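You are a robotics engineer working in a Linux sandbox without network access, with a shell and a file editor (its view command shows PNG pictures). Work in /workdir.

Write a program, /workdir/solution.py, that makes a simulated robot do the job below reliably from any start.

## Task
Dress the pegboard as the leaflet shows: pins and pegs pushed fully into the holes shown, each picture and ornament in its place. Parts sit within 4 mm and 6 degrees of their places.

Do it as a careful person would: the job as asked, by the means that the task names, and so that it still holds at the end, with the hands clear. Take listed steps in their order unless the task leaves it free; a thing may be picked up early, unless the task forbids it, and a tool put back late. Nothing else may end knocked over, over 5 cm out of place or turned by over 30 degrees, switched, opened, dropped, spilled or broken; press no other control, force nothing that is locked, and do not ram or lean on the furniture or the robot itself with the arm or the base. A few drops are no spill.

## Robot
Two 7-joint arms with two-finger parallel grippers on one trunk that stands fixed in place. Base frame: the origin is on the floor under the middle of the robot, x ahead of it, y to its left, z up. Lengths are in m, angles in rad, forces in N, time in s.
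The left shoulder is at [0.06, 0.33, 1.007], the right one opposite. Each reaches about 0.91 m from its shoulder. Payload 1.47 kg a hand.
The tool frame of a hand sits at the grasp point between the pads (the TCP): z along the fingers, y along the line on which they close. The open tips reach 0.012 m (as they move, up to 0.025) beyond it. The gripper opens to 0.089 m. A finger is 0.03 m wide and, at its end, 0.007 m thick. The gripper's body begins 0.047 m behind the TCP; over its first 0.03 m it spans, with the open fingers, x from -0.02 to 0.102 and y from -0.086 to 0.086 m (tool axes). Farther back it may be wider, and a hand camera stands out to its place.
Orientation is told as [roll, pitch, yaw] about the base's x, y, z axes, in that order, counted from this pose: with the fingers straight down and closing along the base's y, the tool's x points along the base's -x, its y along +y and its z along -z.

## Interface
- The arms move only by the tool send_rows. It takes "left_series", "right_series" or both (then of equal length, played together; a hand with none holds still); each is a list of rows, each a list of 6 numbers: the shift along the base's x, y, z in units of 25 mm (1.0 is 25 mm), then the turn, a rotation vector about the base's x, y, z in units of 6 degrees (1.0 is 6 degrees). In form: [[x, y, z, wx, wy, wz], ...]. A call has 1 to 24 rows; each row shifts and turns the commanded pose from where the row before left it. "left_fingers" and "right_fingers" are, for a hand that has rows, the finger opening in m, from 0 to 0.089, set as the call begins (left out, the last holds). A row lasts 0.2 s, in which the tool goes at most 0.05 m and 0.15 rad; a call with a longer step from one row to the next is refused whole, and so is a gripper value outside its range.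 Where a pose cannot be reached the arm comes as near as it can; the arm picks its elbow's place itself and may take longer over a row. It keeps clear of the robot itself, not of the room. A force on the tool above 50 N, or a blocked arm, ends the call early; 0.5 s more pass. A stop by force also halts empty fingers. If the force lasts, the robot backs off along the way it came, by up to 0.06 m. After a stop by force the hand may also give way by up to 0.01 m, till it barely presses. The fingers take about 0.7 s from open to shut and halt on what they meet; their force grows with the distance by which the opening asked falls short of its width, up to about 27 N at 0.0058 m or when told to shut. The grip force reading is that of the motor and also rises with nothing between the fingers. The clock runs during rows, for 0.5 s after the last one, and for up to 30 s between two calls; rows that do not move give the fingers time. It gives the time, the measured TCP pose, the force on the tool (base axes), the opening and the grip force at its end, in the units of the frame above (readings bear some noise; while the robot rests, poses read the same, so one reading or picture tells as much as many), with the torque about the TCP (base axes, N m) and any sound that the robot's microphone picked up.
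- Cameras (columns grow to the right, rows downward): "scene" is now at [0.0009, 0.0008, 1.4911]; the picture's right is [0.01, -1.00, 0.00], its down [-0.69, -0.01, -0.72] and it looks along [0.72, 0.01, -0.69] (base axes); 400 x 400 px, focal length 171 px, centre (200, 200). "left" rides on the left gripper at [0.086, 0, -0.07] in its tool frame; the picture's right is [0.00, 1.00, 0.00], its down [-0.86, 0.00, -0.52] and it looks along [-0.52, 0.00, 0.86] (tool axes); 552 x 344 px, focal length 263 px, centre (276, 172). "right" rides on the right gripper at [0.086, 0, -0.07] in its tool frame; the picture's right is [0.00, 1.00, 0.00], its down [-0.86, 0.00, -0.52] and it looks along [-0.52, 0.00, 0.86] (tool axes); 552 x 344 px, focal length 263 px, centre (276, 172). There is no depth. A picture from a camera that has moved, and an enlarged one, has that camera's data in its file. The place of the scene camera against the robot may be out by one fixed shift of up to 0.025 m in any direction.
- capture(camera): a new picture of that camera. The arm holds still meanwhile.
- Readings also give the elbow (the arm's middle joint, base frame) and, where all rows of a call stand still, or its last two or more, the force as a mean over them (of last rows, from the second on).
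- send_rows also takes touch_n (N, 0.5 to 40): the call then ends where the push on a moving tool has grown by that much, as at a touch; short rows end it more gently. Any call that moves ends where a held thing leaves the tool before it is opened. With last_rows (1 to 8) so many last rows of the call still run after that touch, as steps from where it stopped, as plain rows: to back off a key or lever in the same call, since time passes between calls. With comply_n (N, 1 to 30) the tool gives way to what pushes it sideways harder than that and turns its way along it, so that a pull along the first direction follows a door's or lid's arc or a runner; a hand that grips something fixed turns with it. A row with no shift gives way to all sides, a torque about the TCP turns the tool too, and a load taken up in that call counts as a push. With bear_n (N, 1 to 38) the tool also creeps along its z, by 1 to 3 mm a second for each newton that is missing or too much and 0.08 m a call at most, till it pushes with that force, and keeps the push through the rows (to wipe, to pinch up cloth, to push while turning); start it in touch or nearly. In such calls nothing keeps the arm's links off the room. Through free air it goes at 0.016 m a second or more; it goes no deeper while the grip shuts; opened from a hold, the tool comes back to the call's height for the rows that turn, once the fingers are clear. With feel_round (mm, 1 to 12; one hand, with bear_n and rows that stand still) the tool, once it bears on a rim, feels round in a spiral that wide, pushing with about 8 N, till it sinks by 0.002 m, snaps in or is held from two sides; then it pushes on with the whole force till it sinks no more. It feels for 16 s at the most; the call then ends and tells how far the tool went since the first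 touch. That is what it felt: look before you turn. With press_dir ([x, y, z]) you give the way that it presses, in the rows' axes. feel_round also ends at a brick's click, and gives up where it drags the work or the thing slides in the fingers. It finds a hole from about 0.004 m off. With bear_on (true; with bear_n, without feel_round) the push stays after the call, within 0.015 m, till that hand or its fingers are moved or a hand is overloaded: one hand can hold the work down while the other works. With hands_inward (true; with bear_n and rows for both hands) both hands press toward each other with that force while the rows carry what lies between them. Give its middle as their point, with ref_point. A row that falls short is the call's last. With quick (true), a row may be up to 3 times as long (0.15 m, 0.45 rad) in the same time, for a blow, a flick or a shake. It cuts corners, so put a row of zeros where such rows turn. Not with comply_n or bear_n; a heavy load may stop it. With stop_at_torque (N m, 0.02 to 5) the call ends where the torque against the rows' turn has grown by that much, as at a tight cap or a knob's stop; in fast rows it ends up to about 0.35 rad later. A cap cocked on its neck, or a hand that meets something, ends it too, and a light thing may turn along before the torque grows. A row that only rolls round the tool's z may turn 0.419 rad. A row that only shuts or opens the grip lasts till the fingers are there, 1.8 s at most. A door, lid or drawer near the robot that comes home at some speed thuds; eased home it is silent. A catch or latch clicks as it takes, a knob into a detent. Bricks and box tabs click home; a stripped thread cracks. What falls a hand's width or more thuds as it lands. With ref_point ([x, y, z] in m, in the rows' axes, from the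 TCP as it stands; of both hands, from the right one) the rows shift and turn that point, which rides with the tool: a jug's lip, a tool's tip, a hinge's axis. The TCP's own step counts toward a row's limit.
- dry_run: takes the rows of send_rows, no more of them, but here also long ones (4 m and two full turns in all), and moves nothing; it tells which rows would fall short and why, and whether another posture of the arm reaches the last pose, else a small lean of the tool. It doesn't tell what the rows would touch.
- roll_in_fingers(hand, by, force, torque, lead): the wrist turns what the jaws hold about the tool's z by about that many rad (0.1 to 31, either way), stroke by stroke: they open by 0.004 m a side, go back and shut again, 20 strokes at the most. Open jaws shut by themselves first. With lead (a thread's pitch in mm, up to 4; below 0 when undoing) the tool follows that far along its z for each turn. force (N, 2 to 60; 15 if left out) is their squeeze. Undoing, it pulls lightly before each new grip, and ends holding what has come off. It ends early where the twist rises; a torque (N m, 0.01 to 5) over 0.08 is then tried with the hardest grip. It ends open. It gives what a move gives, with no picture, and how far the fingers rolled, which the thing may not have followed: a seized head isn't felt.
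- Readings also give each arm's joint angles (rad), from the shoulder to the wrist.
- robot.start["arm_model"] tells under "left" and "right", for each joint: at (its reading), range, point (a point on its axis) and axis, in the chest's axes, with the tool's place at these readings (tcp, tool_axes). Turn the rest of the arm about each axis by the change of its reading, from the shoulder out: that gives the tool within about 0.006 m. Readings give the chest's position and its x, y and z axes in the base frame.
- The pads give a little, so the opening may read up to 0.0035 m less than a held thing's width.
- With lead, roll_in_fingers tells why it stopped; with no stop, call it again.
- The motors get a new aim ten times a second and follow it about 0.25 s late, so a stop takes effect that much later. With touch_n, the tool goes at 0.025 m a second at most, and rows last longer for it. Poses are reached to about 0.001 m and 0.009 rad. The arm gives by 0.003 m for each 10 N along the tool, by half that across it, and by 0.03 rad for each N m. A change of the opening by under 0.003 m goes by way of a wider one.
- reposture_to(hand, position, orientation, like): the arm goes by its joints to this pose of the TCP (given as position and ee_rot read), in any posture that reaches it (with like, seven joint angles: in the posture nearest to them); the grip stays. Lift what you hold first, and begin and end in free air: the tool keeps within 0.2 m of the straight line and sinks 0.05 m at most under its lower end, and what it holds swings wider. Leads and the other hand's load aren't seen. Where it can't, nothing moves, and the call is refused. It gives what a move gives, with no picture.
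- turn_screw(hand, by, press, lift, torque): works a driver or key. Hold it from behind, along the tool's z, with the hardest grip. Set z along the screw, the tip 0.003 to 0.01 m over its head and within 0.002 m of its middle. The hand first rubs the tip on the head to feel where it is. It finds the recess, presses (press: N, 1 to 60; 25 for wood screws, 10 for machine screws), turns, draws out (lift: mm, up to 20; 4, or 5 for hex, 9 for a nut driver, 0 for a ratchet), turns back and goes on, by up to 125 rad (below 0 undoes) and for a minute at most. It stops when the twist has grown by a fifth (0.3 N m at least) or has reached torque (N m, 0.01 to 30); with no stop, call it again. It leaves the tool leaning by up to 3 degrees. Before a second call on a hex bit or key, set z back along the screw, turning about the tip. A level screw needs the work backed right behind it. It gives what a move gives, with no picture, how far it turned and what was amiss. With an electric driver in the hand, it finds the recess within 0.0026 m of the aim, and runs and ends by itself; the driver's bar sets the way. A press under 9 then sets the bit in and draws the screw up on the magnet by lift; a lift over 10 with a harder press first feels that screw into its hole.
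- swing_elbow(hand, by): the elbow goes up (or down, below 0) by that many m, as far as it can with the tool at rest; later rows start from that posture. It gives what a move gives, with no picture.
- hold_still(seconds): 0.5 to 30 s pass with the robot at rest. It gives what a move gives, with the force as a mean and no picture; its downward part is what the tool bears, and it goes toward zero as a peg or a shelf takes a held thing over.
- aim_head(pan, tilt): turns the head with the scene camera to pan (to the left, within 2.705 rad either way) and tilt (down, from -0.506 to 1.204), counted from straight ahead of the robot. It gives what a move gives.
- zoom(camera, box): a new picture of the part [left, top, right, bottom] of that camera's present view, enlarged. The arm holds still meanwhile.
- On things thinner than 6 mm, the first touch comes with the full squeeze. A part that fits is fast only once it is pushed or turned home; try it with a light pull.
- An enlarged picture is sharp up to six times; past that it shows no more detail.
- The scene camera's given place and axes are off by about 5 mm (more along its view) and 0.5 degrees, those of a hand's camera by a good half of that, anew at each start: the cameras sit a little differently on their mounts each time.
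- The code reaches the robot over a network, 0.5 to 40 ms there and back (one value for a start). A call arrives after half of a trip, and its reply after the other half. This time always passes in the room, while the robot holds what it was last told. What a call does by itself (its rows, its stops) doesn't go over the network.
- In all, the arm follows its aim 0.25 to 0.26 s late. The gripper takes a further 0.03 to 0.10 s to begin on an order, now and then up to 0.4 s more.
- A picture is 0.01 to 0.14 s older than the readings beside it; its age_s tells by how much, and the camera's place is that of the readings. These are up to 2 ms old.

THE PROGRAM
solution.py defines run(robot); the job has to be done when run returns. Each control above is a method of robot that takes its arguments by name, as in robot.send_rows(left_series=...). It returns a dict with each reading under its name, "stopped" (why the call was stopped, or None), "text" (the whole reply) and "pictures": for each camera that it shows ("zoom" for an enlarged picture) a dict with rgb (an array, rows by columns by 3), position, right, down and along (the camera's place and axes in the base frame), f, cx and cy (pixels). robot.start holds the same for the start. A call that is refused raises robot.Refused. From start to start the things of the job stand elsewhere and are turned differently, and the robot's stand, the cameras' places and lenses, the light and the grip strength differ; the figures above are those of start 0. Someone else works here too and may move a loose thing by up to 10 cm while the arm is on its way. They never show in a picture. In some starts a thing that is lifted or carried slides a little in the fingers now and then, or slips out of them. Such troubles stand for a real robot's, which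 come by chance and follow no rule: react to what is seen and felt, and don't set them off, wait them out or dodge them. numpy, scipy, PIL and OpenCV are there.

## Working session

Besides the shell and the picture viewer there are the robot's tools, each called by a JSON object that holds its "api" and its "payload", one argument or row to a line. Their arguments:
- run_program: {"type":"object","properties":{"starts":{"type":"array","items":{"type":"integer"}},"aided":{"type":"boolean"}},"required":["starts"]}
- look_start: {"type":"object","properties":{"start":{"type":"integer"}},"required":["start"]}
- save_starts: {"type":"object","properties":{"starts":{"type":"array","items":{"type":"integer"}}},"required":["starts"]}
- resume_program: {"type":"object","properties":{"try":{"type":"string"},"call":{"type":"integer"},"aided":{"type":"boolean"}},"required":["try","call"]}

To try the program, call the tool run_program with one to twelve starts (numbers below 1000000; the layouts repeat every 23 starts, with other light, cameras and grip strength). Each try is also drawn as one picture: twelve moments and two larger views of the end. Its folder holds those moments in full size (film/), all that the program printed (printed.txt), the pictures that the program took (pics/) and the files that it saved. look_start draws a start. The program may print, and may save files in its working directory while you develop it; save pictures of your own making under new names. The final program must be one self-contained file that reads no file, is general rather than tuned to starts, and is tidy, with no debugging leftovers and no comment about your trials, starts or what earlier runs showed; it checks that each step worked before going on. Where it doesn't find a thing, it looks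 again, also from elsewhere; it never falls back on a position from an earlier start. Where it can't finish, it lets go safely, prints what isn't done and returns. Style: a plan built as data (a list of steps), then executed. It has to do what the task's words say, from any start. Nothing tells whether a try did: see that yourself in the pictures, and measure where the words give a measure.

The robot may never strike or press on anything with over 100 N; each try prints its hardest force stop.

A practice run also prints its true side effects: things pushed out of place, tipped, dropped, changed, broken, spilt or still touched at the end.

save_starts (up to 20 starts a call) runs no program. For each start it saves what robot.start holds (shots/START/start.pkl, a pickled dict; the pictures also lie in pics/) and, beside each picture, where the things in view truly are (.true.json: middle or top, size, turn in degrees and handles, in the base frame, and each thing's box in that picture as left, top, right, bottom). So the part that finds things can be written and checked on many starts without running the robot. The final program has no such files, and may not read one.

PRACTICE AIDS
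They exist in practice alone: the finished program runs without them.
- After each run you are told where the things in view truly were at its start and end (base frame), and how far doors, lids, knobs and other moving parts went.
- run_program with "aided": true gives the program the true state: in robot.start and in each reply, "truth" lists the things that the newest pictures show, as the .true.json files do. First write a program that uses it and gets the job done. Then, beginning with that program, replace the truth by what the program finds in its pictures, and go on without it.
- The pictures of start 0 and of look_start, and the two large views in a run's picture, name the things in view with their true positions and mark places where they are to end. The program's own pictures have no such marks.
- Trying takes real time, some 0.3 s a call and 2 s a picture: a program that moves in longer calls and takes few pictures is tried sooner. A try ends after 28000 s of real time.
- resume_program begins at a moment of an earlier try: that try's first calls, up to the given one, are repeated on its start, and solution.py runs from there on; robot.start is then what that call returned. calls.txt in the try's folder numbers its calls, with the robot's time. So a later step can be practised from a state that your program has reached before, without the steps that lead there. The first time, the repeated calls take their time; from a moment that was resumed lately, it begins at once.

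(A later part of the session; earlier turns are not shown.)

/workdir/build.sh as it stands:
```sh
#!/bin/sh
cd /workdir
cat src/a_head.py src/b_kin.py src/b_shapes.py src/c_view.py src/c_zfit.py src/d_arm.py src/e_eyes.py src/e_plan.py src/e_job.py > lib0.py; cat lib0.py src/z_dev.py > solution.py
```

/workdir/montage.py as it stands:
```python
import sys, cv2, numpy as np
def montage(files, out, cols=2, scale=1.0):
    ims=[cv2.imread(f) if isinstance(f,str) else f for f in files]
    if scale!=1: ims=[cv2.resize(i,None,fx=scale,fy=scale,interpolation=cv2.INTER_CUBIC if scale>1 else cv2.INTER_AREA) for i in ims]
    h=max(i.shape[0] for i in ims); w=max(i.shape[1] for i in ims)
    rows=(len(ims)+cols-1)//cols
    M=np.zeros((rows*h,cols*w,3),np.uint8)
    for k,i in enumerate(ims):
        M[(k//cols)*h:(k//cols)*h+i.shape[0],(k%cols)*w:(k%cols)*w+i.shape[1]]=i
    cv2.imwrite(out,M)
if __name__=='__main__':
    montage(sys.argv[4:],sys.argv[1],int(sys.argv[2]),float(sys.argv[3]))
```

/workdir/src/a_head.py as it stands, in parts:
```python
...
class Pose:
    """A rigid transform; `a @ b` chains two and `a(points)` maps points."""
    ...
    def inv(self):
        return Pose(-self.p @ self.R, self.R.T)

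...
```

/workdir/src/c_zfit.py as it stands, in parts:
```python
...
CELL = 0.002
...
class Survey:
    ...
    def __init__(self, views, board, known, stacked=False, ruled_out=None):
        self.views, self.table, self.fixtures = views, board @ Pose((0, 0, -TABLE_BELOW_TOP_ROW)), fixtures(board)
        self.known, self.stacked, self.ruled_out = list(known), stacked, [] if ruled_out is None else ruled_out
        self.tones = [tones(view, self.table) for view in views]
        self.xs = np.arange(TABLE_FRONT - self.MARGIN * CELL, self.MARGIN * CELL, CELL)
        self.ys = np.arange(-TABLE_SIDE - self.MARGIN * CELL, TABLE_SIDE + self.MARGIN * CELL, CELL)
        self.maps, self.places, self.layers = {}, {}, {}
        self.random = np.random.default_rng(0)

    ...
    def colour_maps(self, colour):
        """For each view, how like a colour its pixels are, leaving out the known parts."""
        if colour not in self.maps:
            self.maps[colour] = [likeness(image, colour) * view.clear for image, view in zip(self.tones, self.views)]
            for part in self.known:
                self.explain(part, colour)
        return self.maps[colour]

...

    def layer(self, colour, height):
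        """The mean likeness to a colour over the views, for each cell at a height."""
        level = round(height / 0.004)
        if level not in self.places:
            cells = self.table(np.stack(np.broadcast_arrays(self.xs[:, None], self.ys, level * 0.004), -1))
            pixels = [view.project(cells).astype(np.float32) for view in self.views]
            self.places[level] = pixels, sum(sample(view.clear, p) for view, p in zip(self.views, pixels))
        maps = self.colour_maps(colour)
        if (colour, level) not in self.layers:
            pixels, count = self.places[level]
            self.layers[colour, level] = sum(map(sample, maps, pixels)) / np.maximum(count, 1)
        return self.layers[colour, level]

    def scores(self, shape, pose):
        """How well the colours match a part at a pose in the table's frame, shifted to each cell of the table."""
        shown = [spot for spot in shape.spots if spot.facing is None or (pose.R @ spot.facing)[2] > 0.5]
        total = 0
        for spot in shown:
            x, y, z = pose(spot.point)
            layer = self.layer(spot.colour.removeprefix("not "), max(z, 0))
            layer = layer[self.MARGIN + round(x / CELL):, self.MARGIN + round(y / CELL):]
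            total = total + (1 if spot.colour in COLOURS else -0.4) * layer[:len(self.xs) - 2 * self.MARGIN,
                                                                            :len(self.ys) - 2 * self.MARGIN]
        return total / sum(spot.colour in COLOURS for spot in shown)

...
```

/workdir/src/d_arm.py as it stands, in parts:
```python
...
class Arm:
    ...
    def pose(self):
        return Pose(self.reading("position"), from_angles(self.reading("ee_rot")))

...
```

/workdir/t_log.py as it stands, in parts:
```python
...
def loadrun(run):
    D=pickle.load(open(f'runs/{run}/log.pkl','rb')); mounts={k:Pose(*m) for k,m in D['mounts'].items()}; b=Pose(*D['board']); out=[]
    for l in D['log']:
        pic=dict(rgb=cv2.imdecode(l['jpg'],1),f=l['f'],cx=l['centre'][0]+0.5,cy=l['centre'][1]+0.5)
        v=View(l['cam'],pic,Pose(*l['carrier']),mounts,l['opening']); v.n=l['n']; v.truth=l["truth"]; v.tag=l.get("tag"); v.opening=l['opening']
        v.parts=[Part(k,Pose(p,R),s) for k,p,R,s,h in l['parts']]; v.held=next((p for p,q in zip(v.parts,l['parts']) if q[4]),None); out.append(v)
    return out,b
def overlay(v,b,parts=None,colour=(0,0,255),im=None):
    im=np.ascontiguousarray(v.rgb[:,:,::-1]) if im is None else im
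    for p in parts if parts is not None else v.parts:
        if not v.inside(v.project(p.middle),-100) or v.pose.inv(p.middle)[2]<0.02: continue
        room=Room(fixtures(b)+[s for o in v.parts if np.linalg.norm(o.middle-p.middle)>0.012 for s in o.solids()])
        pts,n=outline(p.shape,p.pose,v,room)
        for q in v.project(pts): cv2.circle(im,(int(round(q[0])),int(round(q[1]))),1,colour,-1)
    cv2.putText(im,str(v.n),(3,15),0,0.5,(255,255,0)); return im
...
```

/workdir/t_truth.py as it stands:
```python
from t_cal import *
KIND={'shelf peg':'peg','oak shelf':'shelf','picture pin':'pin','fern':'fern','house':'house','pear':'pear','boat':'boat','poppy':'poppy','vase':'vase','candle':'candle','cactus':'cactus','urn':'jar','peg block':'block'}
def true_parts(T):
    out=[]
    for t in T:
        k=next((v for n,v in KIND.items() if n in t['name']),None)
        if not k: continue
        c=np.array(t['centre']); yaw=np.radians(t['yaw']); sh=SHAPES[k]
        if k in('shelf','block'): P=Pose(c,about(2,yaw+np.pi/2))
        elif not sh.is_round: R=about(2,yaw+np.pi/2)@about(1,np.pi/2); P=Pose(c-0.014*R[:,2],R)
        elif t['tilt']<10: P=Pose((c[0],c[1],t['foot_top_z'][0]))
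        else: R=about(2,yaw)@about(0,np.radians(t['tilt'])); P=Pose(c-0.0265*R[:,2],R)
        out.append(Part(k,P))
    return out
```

{"api": "run_program", "payload": {
  "starts": [0,2,3,9,11,29],
  "aided": true
}}

```text
start 0: the simulator could not run this start; take another

start 2: the simulator could not run this start; take another

start 3: the program ran to its end; ended at 1221 s after 820 calls; force stops 0; side effects: none; picture: runs/023_start3/film.png
truly, at the start (base frame, m): black shelf peg middle [0.612, -0.113, 0.794], turned -90.0 degrees; black shelf peg middle [0.612, -0.161, 0.794], turned -90.0 degrees; black shelf peg middle [0.612, -0.209, 0.794], turned -90.0 degrees; black shelf peg middle [0.612, -0.257, 0.794], turned -90.0 degrees; little oak shelf middle [0.573, 0.064, 0.749], turned -80.0 degrees; little oak shelf middle [0.674, 0.073, 0.749], turned -87.0 degrees; brass picture pin middle [0.752, 0.139, 0.766], turned -97.0 degrees; black-framed fern miniature middle [0.627, 0.474, 0.748], turned -89.0 degrees; brass picture pin middle [0.609, -0.344, 0.766], turned -25.0 degrees; gold-framed house miniature middle [0.594, 0.29, 0.748], turned -93.0 degrees; brass picture pin middle [0.516, -0.211, 0.766], turned 78.0 degrees; white-framed pear miniature middle [0.576, 0.208, 0.748], turned -92.0 degrees; brass picture pin middle [0.726, -0.051, 0.772], turned -1.0 degrees; red-framed boat miniature middle [0.581, 0.572, 0.748], turned -103.0 degrees; brass picture pin middle [0.747, -0.195, 0.766], turned -132.0 degrees; green-framed poppy miniature middle [0.622, 0.389, 0.748], turned -92.0 degrees
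truly, at the end (base frame, m): black shelf peg middle [0.785, 0.065, 0.974], turned 102.0 degrees; black shelf peg middle [0.785, 0.195, 0.834], turned 88.0 degrees; black shelf peg middle [0.785, 0.326, 0.834], turned 87.0 degrees; black shelf peg middle [0.785, -0.065, 0.974], turned 94.0 degrees; little oak shelf middle [0.777, 0.261, 0.842], turned -90.0 degrees; little oak shelf middle [0.776, -0.001, 0.982], turned -90.0 degrees; brass picture pin middle [0.8, 0.325, 1.044], turned 89.0 degrees; black-framed fern miniature middle [0.796, 0.325, 1.0], turned -90.0 degrees; brass picture pin middle [0.8, 0.065, 0.905], turned 89.0 degrees; gold-framed house miniature middle [0.797, 0.196, 1.0], turned -90.0 degrees; brass picture pin middle [0.8, -0.065, 0.904], turned -79.0 degrees; white-framed pear miniature middle [0.796, 0.13, 0.943], turned -90.0 degrees; brass picture pin middle [0.8, 0.13, 0.974], turned 91.0 degrees; red-framed boat miniature middle [0.796, 0.065, 0.86], turned -90.0 degrees; brass picture pin middle [0.8, 0.195, 1.044], turned -94.0 degrees; green-framed poppy miniature middle [0.796, -0.065, 0.86], turned -90.0 degrees
not done: []

start 9: the simulator could not run this start; take another

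start 11: the program ran to its end; ended at 1721 s after 1106 calls; force stops 0; side effects: none; picture: runs/023_start11/film.png
truly, at the start (base frame, m): black shelf peg middle [0.633, -0.196, 0.794], turned -92.0 degrees; black shelf peg middle [0.631, -0.244, 0.794], turned -92.0 degrees; black shelf peg middle [0.629, -0.292, 0.794], turned -92.0 degrees; black shelf peg middle [0.627, -0.34, 0.794], turned -92.0 degrees; little oak shelf middle [0.578, -0.04, 0.749], turned -90.0 degrees; little oak shelf middle [0.668, -0.04, 0.749], turned -90.0 degrees; brass picture pin middle [0.528, -0.261, 0.766], turned 118.0 degrees; black-framed fern miniature middle [0.633, 0.359, 0.748], turned -102.0 degrees; brass picture pin middle [0.658, -0.433, 0.766], turned -30.0 degrees; gold-framed house miniature middle [0.6, 0.183, 0.748], turned -79.0 degrees; brass picture pin middle [0.735, -0.098, 0.748], turned 4.0 degrees; white-framed pear miniature middle [0.578, 0.099, 0.748], turned -89.0 degrees; brass picture pin middle [0.526, -0.03, 0.766], turned -141.0 degrees; red-framed boat miniature middle [0.616, 0.46, 0.748], turned -69.0 degrees; brass picture pin middle [0.526, -0.3, 0.766], turned 111.0 degrees; green-framed poppy miniature middle [0.601, 0.275, 0.748], turned -90.0 degrees
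truly, at the end (base frame, m): black shelf peg middle [0.785, 0.095, 0.834], turned 102.0 degrees; black shelf peg middle [0.785, 0.226, 0.834], turned 88.0 degrees; black shelf peg middle [0.785, -0.035, 0.974], turned 93.0 degrees; black shelf peg middle [0.785, -0.165, 0.974], turned -103.0 degrees; little oak shelf middle [0.777, 0.161, 0.842], turned -90.0 degrees; little oak shelf middle [0.776, -0.1, 0.982], turned -90.0 degrees; brass picture pin middle [0.8, 0.095, 1.044], turned -69.0 degrees; black-framed fern miniature middle [0.796, 0.225, 1.0], turned -90.0 degrees; brass picture pin middle [0.8, -0.035, 0.904], turned 89.0 degrees; gold-framed house miniature middle [0.797, 0.095, 1.0], turned -89.0 degrees; brass picture pin middle [0.8, 0.225, 1.044], turned 89.0 degrees; white-framed pear miniature middle [0.797, 0.029, 0.943], turned -90.0 degrees; brass picture pin middle [0.8, -0.165, 0.904], turned 102.0 degrees; red-framed boat miniature middle [0.796, -0.035, 0.86], turned -90.0 degrees; brass picture pin middle [0.8, 0.029, 0.974], turned -85.0 degrees; green-framed poppy miniature middle [0.796, -0.165, 0.86], turned -90.0 degrees
SETBACK the jar is not where it was
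not done: ['jar']

start 29: the simulator could not run this start; take another
```

```bash
cd /workdir; ls runs | tail -8; ls -la runs/023_start*/ | head -60; python odd.py 023; df -h /workdir /tmp | tail -2; free -g
```

```text
022_start27
022_start33
023_start0
023_start11
023_start2
023_start29
023_start3
023_start9
runs/023_start0/:
total 164
drwxr-xr-x  4 agent agent   4096 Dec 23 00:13 .
drwxr-xr-x 67 agent agent   4096 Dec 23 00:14 ..
drwxr-xr-x  2 agent agent  20480 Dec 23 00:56 .link
-rw-r--r--  1 agent agent   7251 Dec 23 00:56 notes.txt
drwxr-xr-x  2 agent agent  12288 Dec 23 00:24 pics
-rw-r--r--  1 agent agent      0 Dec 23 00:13 printed.txt
-rw-r--r--  1 agent agent 114381 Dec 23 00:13 solution.py

runs/023_start11/:
total 67772
drwxr-xr-x  4 agent agent     4096 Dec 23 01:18 .
drwxr-xr-x 67 agent agent     4096 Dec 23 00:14 ..
-rw-r--r--  1 agent agent    24064 Jan  1  1970 calls.txt
drwxr-xr-x  2 agent agent     4096 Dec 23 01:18 film
-rw-r--r--  1 agent agent  1125726 Jan  1  1970 film.png
-rw-r--r--  1 agent agent 68071355 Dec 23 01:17 log.pkl
-rw-r--r--  1 agent agent    19102 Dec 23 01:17 notes.txt
drwxr-xr-x  2 agent agent    20480 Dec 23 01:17 pics
-rw-r--r--  1 agent agent       54 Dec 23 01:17 printed.txt
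-rw-r--r--  1 agent agent   114381 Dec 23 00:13 solution.py

runs/023_start2/:
total 148
drwxr-xr-x  4 agent agent   4096 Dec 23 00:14 .
drwxr-xr-x 67 agent agent   4096 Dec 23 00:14 ..
drwxr-xr-x  2 agent agent  20480 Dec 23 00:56 .link
-rw-r--r--  1 agent agent   3085 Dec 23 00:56 notes.txt
drwxr-xr-x  2 agent agent   4096 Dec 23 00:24 pics
-rw-r--r--  1 agent agent      0 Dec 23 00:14 printed.txt
-rw-r--r--  1 agent agent 114381 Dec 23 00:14 solution.py

runs/023_start29/:
total 152
drwxr-xr-x  4 agent agent   4096 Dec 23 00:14 .
drwxr-xr-x 67 agent agent   4096 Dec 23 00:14 ..
drwxr-xr-x  2 agent agent  20480 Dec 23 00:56 .link
-rw-r--r--  1 agent agent   4856 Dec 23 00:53 notes.txt
drwxr-xr-x  2 agent agent   4096 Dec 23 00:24 pics
-rw-r--r--  1 agent agent      0 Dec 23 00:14 printed.txt
-rw-r--r--  1 agent agent 114381 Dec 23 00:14 solution.py

runs/023_start3/:
total 45744
drwxr-xr-x  4 agent agent     4096 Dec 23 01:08 .
drwxr-xr-x 67 agent agent     4096 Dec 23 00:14 ..
-rw-r--r--  1 agent agent    17648 Jan  1  1970 calls.txt
drwxr-xr-x  2 agent agent     4096 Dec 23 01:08 film
-rw-r--r--  1 agent agent  1098842 Jan  1  1970 film.png
-rw-r--r--  1 agent agent 45550864 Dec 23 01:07 log.pkl
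-rw-r--r--  1 agent agent    16108 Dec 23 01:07 notes.txt
drwxr-xr-x  2 agent agent    20480 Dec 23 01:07 pics
-rw-r--r--  1 agent agent       13 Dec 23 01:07 printed.txt
-rw-r--r--  1 agent agent   114381 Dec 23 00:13 solution.py

runs/023_start9/:
total 168
drwxr-xr-x  4 agent agent   4096 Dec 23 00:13 .
drwxr-xr-x 67 agent agent   4096 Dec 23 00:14 ..
== runs/023_start0
[147 225s] entered off [-20.5 0.6 -0.4] F [-0.8 -1.1 0.7] w 13.6 pin
[150 228s] fit pin 0.0 -0.07 
[289 427s] fit house 0.065 0.0 
[Errno 2] No such file or directory: 'runs/023_start0/log.pkl'
== runs/023_start11
[67 120s] SEEK pin 0.52 z [-0 1 -0.] t-b [0.5 0.1 0.2] yaw 4.0 tilt 92 
[335 509s] grip [-1.5 0 2.] [-0 -0.3 0.] 0.53 t-b [-2.3 0.3 2.8] yaw -90.0 tilt 0 fern
[465 750s] grip [13.4 -0 5.1] [-0 -3.5 -0.] 0.61 t-b [-5 13.1 5.3] yaw 90.0 tilt 90 peg
[501 801s] grip [-11.4 -0 -3.1] [0 -1 0.] 0.54 t-b [2.5 -9.3 -3.7] yaw 90.0 tilt 90 peg
[503 801s] grip [1.2 -0 -2.1] [0 -3.2 0.] 0.65 t-b [1.5 2.4 1.] yaw 90.0 tilt 90 peg
[508 815s] pushed off [-5.3 -0.7 -0.3] F [1.4 -2.6 -0.7] w 11.9 peg
[514 819s] placed peg [-2.8 0.4 -1.3] share 0.73 t-b [-1.2 -0.3 0.2] yaw 110.0 tilt 93 
[514 819s] AGAIN peg 
[521 838s] placed peg [-3.1 -0.8 -1.5] share 0.74 t-b [-0.9 0.9 0.4] yaw 110.0 tilt 93 
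[544 876s] grip [-1.7 0 1.4] [-0 -0.2 0.] 0.63 t-b [-2.5 0.6 0.2] yaw 90.0 tilt 90 peg
[560 899s] pressed off F [-2.6 -0.3 0.2] w 0.0 
[768 1194s] pick jar [0.6 0.3 0.] share 0.01 t-b [79.4 13.4 -0.1] yaw 78.0 tilt 0 
[768 1194s] SETBACK the jar is not where it was 
[809 1270s] SURVEY missing {'jar': 1} 
[841 1326s] SEEK jar 0.06 z [0 -0.1 -1.] t-b [395.2 -361.6 -10.] yaw 78.0 tilt 0 
[867 1380s] SURVEY missing {'jar': 1} 
[911 1413s] AGAIN boat 
[949 1489s] SEEK jar 0.06 z [-0.1 0.1 -1.] t-b [411 -372.4 -4.] yaw 78.0 tilt 0 
[960 1508s] SEEK jar 0.05 z [0.3 -0.8 -0.5] t-b [395.9 -380.9 1.3] yaw 78.0 tilt 0 
[993 1569s] SURVEY missing {'jar': 1} 
[1024 1622s] SEEK jar 0.06 z [0 -0.4 -0.9] t-b [398.6 -362.9 -7.8] yaw 78.0 tilt 0 
[1047 1676s] SURVEY missing {'jar': 1} 
end offsets: 
== runs/023_start2
[65 119s] SEEK pin 0.58 z [0 -1 -0.] t-b [-0.2 -0.3 0.5] yaw -179.0 tilt 92 
[75 144s] SEEK pin 0.39 z [-0 -1 -0.1] t-b [-0.2 0 0.2] yaw -1.0 tilt 92 
[179 295s] SHIFT pin 0.065 0.0 
[239 434s] SEEK pin 0.34 z [-0.2 -1 0.2] t-b [2.3 -3.1 -3.3] yaw 0.0 tilt 92 
[253 469s] SEEK pin 0.15 z [0 1 -0.1] t-b [30.9 -163.8 -5.1] yaw 0.0 tilt 92 
[265 498s] SEEK pin 0.18 z [-0 1 0.2] t-b [11 -17.3 -13.] yaw 0.0 tilt 92 
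[293 568s] SEEK pin 0.06 z [-0.5 -0.8 -0.4] t-b [209.5 402.9 -23.1] yaw 0.0 tilt 92 
[Errno 2] No such file or directory: 'runs/023_start2/log.pkl'
== runs/023_start29
[66 117s] SEEK cactus 0.11 z [-0.2 -0.5 0.9] no truth 
[75 146s] SEEK cactus 0.14 z [0.1 -0.6 0.8] no truth 
[107 234s] SEEK cactus 0.11 z [-0.3 -0.5 0.8] no truth 
[119 262s] SEEK cactus 0.11 z [-0.3 -0.1 1.] no truth 
[119 262s] SURVEY missing {'cactus': 1} 
[Errno 2] No such file or directory: 'runs/023_start29/log.pkl'
== runs/023_start3
[809 1194s] AGAIN cactus 
end offsets: 
== runs/023_start9
[160 246s] pick pin [0.1 0.6 0.] share 0.39 t-b [-0.2 -0.6 -0.7] yaw 5.0 tilt 0 
[160 246s] SETBACK the pin is not where it was 
[186 300s] pick pin [-0.3 0.4 0.] share 0.42 t-b [0.2 -0.2 -0.7] yaw 5.0 tilt 0 
[222 350s] pick pin [0.9 -2 0.] share 0.32 t-b [-1 2 -0.7] yaw -176.0 tilt 0 
[222 350s] SETBACK the pin is not where it was 
[248 403s] pick pin [1.6 -1 0.] share 0.29 t-b [-1.7 1 -0.7] yaw -176.0 tilt 0 
[248 403s] SETBACK the pin is not where it was 
[274 455s] pick pin [0.4 2.1 0.] share 0.28 t-b [-0.5 -2.1 -0.7] yaw -176.0 tilt 0 
[274 455s] SETBACK the pin is not where it was 
[300 505s] pick pin [1.6 -1.9 0.] share 0.34 t-b [-1.5 1.8 -0.7] yaw -176.0 tilt 0 
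[300 505s] SETBACK the pin is not where it was 
[Errno 2] No such file or directory: 'runs/023_start9/log.pkl'
/dev/vda        252G  3.5G   78G   5% /
/dev/vda        252G  3.5G   78G   5% /
               total        used        free      shared  buff/cache   available
Mem:               3           0           3           0           0           3
Swap:              0           0           0
```

```bash
cd /workdir && for s in 0 2 9 29; do echo == $s; tail -2 runs/023_start$s/notes.txt | cut -c1-160; ls -la --time-style=full-iso runs/023_start$s/pics | tail -2;  done; ls -la --time-style=full-iso runs/023_start3/pics | sed -n '4p;60p;120p;200p;300p'; grep -n "MEET\|meet\|SHIFT" runs/023_start11/notes.txt | cut -c1-80; ls -la --time-style=full-iso runs/023_start*/notes.txt
```

```text
== 0
[398 581s]   lowered off [0.9 0.  3.7] F [ 0.4 -0.1 -0.8] w 58.0
[400 581s]   held 60.8
-rw-r--r-- 1 agent agent    201 1970-01-01 00:00:00.000000000 +0000 444_zoom.json
-rw-r--r-- 1 agent agent 218624 1970-01-01 00:00:00.000000000 +0000 444_zoom.png
== 2
[293 568s] SURVEY missing {}
[293 568s] PLAN pin 0.065 0.0 | right cost 2.0+1.3 open 32 z[ 0.   0.2 -1. ] x[0.  1.  0.2]
-rw-r--r-- 1 agent agent    202 1970-01-01 00:00:00.000000000 +0000 344_zoom.json
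-rw-r--r-- 1 agent agent 195408 1970-01-01 00:00:00.000000000 +0000 344_zoom.png
== 9
[322 531s] SURVEY missing {}
[322 531s] PLAN pin 0.065 0.0 | left cost 0.3+0.4 open 32 z[ 0.2 -0.5 -0.9] x[ 0.3 -0.8  0.5]
-rw-r--r-- 1 agent agent    197 1970-01-01 00:00:00.000000000 +0000 362_right.json
-rw-r--r-- 1 agent agent 220297 1970-01-01 00:00:00.000000000 +0000 362_right.png
== 29
[342 574s]   grip [ 0.1 -0.   2.1] [ 0.   4.9 -0. ] 0.62 true-believed [0.1 0.1 0.5] yaw -90.0 tilt 5
[344 574s]   grip [ 0.1 -0.   1.9] [0. 5. 0.] 0.63 true-believed [0.2 0.1 0.5] yaw -90.0 tilt 5
-rw-r--r-- 1 agent agent    197 1970-01-01 00:00:00.000000000 +0000 390_zoom.json
-rw-r--r-- 1 agent agent 221960 1970-01-01 00:00:00.000000000 +0000 390_zoom.png
-rw-r--r-- 1 agent agent    195 1970-01-01 00:00:00.000000000 +0000 000_left.json
-rw-r--r-- 1 agent agent    200 1970-01-01 00:00:00.000000000 +0000 107_zoom.json
-rw-r--r-- 1 agent agent    197 1970-01-01 00:00:00.000000000 +0000 279_zoom.json
-rw-r--r-- 1 agent agent    196 1970-01-01 00:00:00.000000000 +0000 471_zoom.json
-rw-r--r-- 1 agent agent    199 1970-01-01 00:00:00.000000000 +0000 745_zoom.json
42:[212 327s]   meet pin 0.195 0.0 | right cost 1.0+0.1 open 22 z[ 0.  0. -1.] x
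142:[581 933s]   meet shelf 0.13 -0.21 | left cost 0.1+0.1 open 66 z[-0. -0. -1.
154:[630 1003s]   meet shelf -0.13 -0.07 | right cost 0.1+0.0 open 66 z[ 0. -0. 
-rw-r--r-- 1 agent agent  7251 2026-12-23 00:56:10.268658409 +0000 runs/023_start0/notes.txt
-rw-r--r-- 1 agent agent 19102 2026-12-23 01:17:29.320600968 +0000 runs/023_start11/notes.txt
-rw-r--r-- 1 agent agent  3085 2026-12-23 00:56:38.420657145 +0000 runs/023_start2/notes.txt
-rw-r--r-- 1 agent agent  4856 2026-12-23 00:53:26.168665778 +0000 runs/023_start29/notes.txt
-rw-r--r-- 1 agent agent 16108 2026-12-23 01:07:32.212627784 +0000 runs/023_start3/notes.txt
-rw-r--r-- 1 agent agent  4144 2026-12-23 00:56:25.224657737 +0000 runs/023_start9/notes.txt
```

```bash
cd /workdir && python - <<'EOF'
def sub(path, old, new, count=1):
    s=open(path).read(); assert s.count(old)>=1, (path, old[:60]); open(path,'w').write(s.replace(old,new,count))
s=open('src/c_zfit.py').read()
a=s.index('    def layer(self, colour, height):'); b=s.index('    def scores(self')
s=s[:a]+'''    def from_above(self, images, height):
        """The sum of an image for each view, laid on the cells at a height."""
        total = 0
        for view, image in zip(self.views, images):
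            corner = view.pose.inv @ self.table @ Pose((self.xs[0], self.ys[0], height))
            lens = np.c_[view.f * np.eye(3, 2), [*view.centre, 1]]
            total = total + cv2.warpPerspective(image, lens @ np.c_[CELL * corner.R[:, 1::-1], corner.p],
                                                (len(self.ys), len(self.xs)), flags=cv2.INTER_LINEAR | cv2.WARP_INVERSE_MAP)
        return total

    def layer(self, colour, height):
        """The mean likeness to a colour over the views, for each cell at a height."""
        level, maps = round(height / 0.004), self.colour_maps(colour)
        if level not in self.counts:
            self.counts[level] = np.maximum(self.from_above([view.clear for view in self.views], level * 0.004), 1)
        if (colour, level) not in self.layers:
            self.layers[colour, level] = self.from_above(maps, level * 0.004) / self.counts[level]
        return self.layers[colour, level]

'''+s[b:]
s=s.replace('self.maps, self.places, self.layers = {}, {}, {}','self.maps, self.counts, self.layers = {}, {}, {}')
open('src/c_zfit.py','w').write(s)
EOF
./build.sh; sed -i 's/\.places/.counts/g' t_mem.py; OMP_NUM_THREADS=1 python t_mem.py
python - <<'EOF'
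from t_log import *
V,b=loadrun('023_start11'); print(b.p,[(v.n,v.camera) for v in V if 760<v.n<812])
print([ (t['name'],b.inv(t['centre'])) for v in V if 768<=v.n<812 for t in v.truth if 'urn' in t['name']][:2])
ims=[overlay(v,b) for v in V if 760<v.n<812]
montage(ims,'v/a.png',5,0.55)
EOF
grep -n "pick pin\|PLAN pin" runs/023_start9/notes.txt | cut -c1-170; ls runs/023_start9/pics | tr '\n' ' ' | sed 's/[0-9]*_[a-z]*.json//g' | cut -c 600-2000
```

```text
import 92 MB 0s
load 122 MB 0s
plain 309 MB 13s
18 3 22
stacked 364 MB 19s
16 24 2
[0.805  0.0299 1.0451] [(761, 'left'), (762, 'right'), (768, 'left'), (771, 'scene'), (772, 'scene'), (773, 'scene'), (774, 'scene'), (778, 'left'), (781, 'left'), (786, 'right'), (789, 'right'), (794, 'left'), (798, 'left'), (803, 'right'), (808, 'right'), (811, 'scene')]
[('little yellow urn', array([ 0.0389,  0.3181, -0.2791])), ('little yellow urn', array([ 0.0389,  0.3181, -0.2791]))]
2:[57 82s] PLAN pin -0.195 -0.14 | left cost 0.0+0.3 open 32 z[ 0.  0. -1.] x[1. 0. 0.]
3:[61 104s]   pick pin [-0.4 -0.1  0. ] share 0.83 true-believed [ 0.4  0.2 -0.7] yaw -138.0 tilt 0
11:[87 139s] PLAN pin -0.065 -0.14 | left cost 0.0+0.4 open 32 z[ 0.  0. -1.] x[ 0.4 -0.9  0. ]
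12:[94 151s]   pick pin [-0.3 -0.4  0. ] share 0.8 true-believed [ 0.   0.2 -0.7] yaw -139.0 tilt 0
20:[122 186s] PLAN pin 0.0 -0.07 | left cost 0.1+0.4 open 32 z[ 0.2 -0.2 -1. ] x[ 0.7 -0.7  0.3]
21:[128 199s]   pick pin [-0.3 -0.3  0. ] share 0.65 true-believed [-0.   0.1 -0.7] yaw 61.0 tilt 0
29:[154 234s] PLAN pin 0.065 0.0 | left cost 0.3+0.4 open 32 z[ 0.4 -0.4 -0.9] x[ 0.6 -0.6  0.5]
30:[160 246s]   pick pin [0.1 0.6 0. ] share 0.39 true-believed [-0.2 -0.6 -0.7] yaw 5.0 tilt 0
33:[182 272s] PLAN pin 0.195 0.0 | left cost 0.3+0.4 open 32 z[ 0.4 -0.4 -0.9] x[ 0.6 -0.6  0.5]
34:[186 300s]   pick pin [-0.3  0.4  0. ] share 0.42 true-believed [ 0.2 -0.2 -0.7] yaw 5.0 tilt 0
42:[214 337s] PLAN pin 0.065 0.0 | left cost 0.3+0.5 open 32 z[ 0.2 -0.5 -0.9] x[ 0.3 -0.8  0.5]
43:[222 350s]   pick pin [ 0.9 -2.   0. ] share 0.32 true-believed [-1.   2.  -0.7] yaw -176.0 tilt 0
46:[244 377s] PLAN pin 0.065 0.0 | left cost 0.3+0.4 open 32 z[ 0.2 -0.5 -0.9] x[ 0.3 -0.8  0.5]
47:[248 403s]   pick pin [ 1.6 -1.   0. ] share 0.29 true-believed [-1.7  1.  -0.7] yaw -176.0 tilt 0
50:[270 430s] PLAN pin 0.065 0.0 | left cost 0.3+0.4 open 32 z[ 0.2 -0.5 -0.9] x[ 0.3 -0.8  0.5]
51:[274 455s]   pick pin [0.4 2.1 0. ] share 0.28 true-believed [-0.5 -2.1 -0.7] yaw -176.0 tilt 0
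54:[296 480s] PLAN pin 0.065 0.0 | left cost 0.3+0.4 open 32 z[ 0.2 -0.5 -0.9] x[ 0.3 -0.8  0.5]
55:[300 505s]   pick pin [ 1.6 -1.9  0. ] share 0.34 true-believed [-1.5  1.8 -0.7] yaw -176.0 tilt 0
58:[322 531s] PLAN pin 0.065 0.0 | left cost 0.3+0.4 open 32 z[ 0.2 -0.5 -0.9] x[ 0.3 -0.8  0.5]
81_zoom.png  188_left.png  191_zoom.png  192_zoom.png  193_zoom.png  194_zoom.png  199_left.png  202_left.png  207_right.png  211_right.png  217_left.png  234_zoom.png  235_zoom.png  242_zoom.png  243_zoom.png  246_zoom.png  247_zoom.png  256_left.png  259_zoom.png  260_zoom.png  261_zoom.png  262_zoom.png  266_left.png  269_left.png  275_right.png  278_right.png  284_left.png  287_zoom.png  288_zoom.png  289_zoom.png  290_zoom.png  294_left.png  297_left.png  303_right.png  306_right.png  312_left.png  315_zoom.png  316_zoom.png  317_zoom.png  318_zoom.png  322_left.png  325_left.png  331_right.png  334_right.png  340_left.png  343_zoom.png  344_zoom.png  345_zoom.png  346_zoom.png  350_left.png  353_left.png  358_right.png  362_right.png 
```

View /workdir/v/a.png

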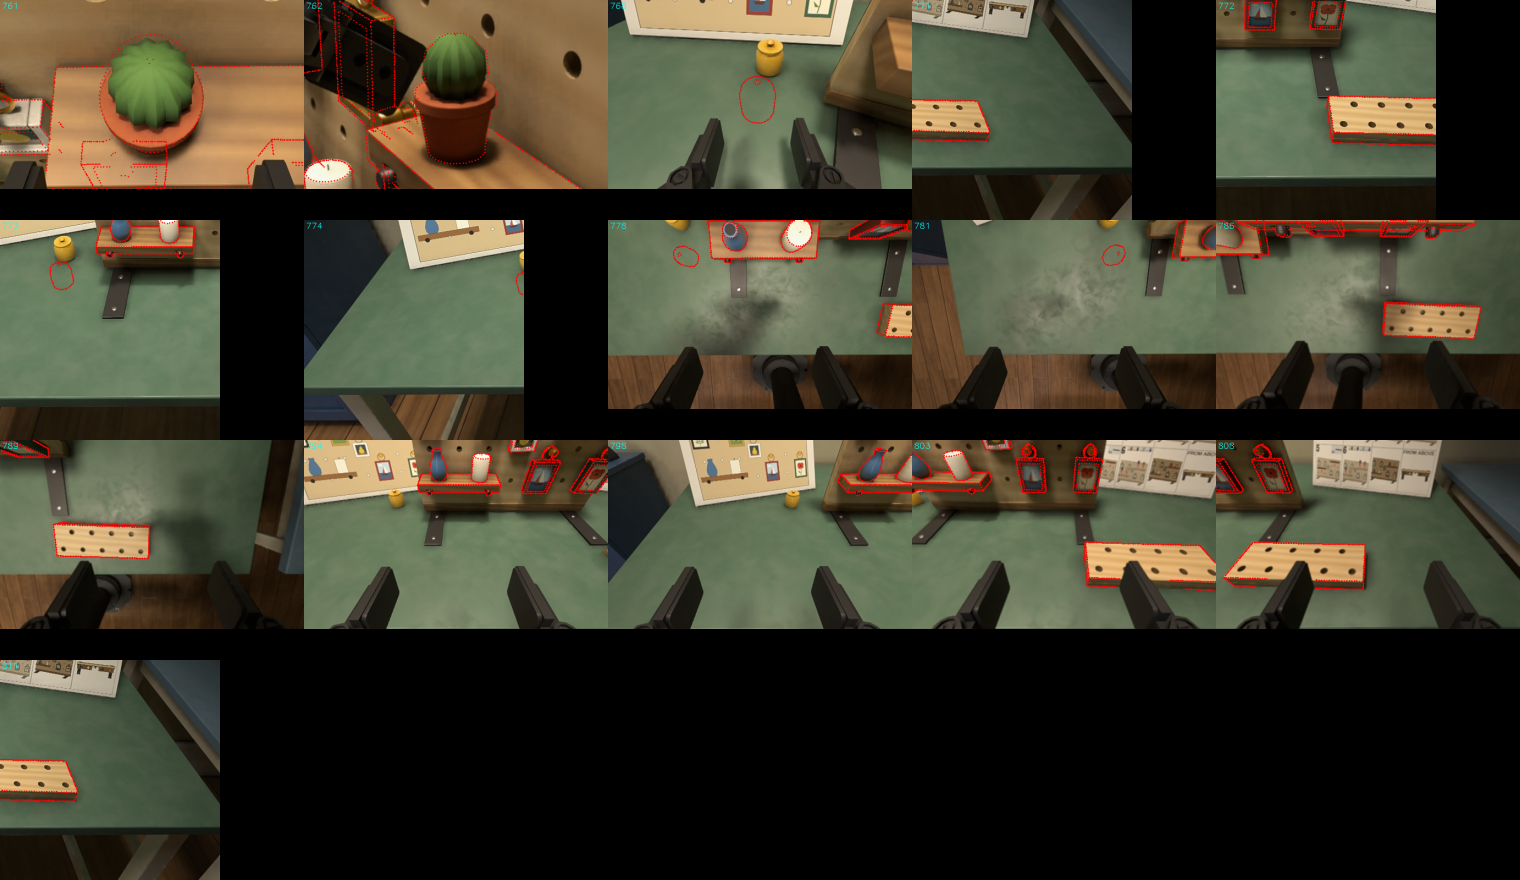

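```bash
cd /workdir && python - <<'EOF'
import cv2
from montage import montage
montage([cv2.imread(f'runs/023_start9/pics/{n}_left.png') for n in (188,217,256,284)],'v/a.png',2,1.0)
EOF
```

```text
(no output)
```

View /workdir/v/a.png

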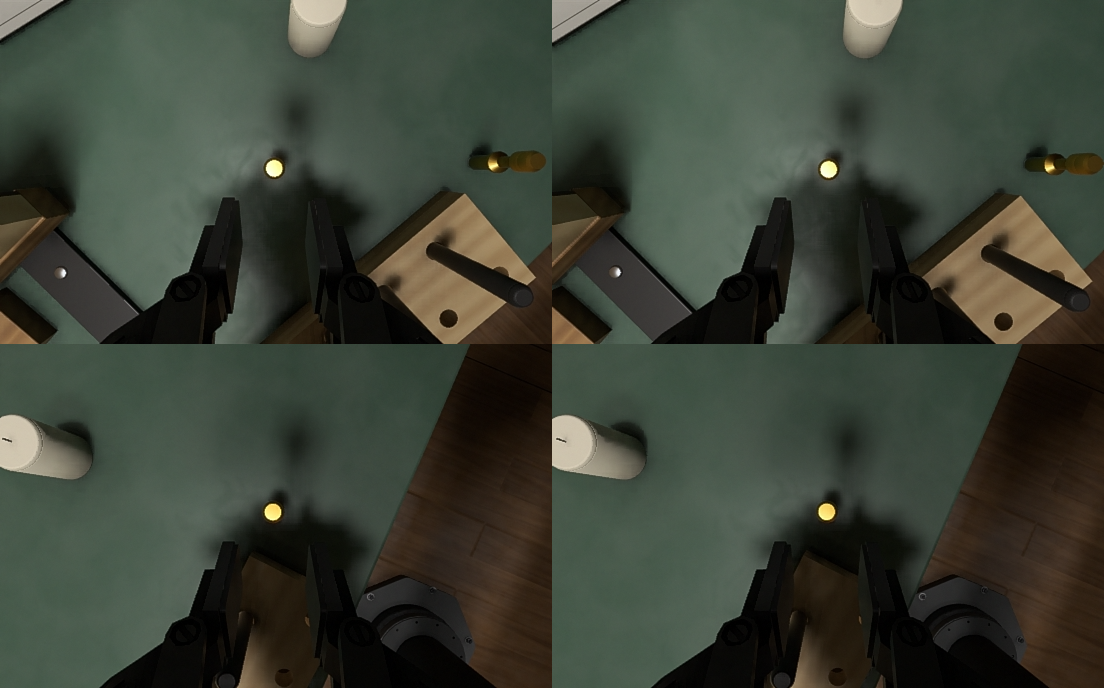

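```bash
cd /workdir && sed -n '/SHIFT/,$p' runs/023_start2/notes.txt | cut -c1-170; ls runs/023_start2/pics | tr '\n' ' ' | sed 's/[0-9]*_[a-z]*.json//g' | cut -c 700-2000
```

```text
[179 295s] SHIFT pin 0.065 0.0 | right cost 4.0+1.9 open 19 z[ 0.1  0.5 -0.9] x[-0.1  0.9  0.4]
[186 331s]   pick pin [-0.1  0.   0. ] share 0.72 true-believed [-0.1 -0.3  0.5] yaw -179.0 tilt 92
[194 342s]   width 13.9 14.0
[201 351s]   grip [-0.2 -0.   0.3] [-0.   0.2  0. ] 0.63 true-believed [-0.2  0.9  0.9] yaw -179.0 tilt 89
[239 434s] SEEK pin 0.34 z [-0.2 -1.   0.2] true-believed [ 2.3 -3.1 -3.3] yaw 0.0 tilt 92
[253 469s] SEEK pin 0.15 z [ 0.   1.  -0.1] true-believed [  30.9 -163.8   -5.1] yaw 0.0 tilt 92
[265 498s] SEEK pin 0.18 z [-0.   1.   0.2] true-believed [ 11.  -17.3 -13. ] yaw 0.0 tilt 92
[293 568s] SEEK pin 0.06 z [-0.5 -0.8 -0.4] true-believed [209.5 402.9 -23.1] yaw 0.0 tilt 92
[293 568s] SURVEY missing {}
[293 568s] PLAN pin 0.065 0.0 | right cost 2.0+1.3 open 32 z[ 0.   0.2 -1. ] x[0.  1.  0.2]
211_zoom.png  212_zoom.png  220_right.png  235_zoom.png  236_zoom.png  245_zoom.png  246_zoom.png  247_zoom.png  248_zoom.png  252_left.png  255_left.png  261_right.png  264_right.png  269_zoom.png  270_zoom.png  276_zoom.png  277_zoom.png  283_zoom.png  284_zoom.png  295_zoom.png  296_zoom.png  303_zoom.png  304_zoom.png  308_zoom.png  309_zoom.png  317_left.png  322_right.png  326_right.png  331_zoom.png  332_zoom.png  343_zoom.png  344_zoom.png 
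```

```bash
cd /workdir && python - <<'EOF'
import cv2,glob
from montage import montage
montage([cv2.imread(glob.glob(f'runs/023_start2/pics/{n}_*.png')[0]) for n in (235,236,246,261,264,269,270,276,277)],'v/a.png',3,0.8)
EOF
```

```text
(no output)
```

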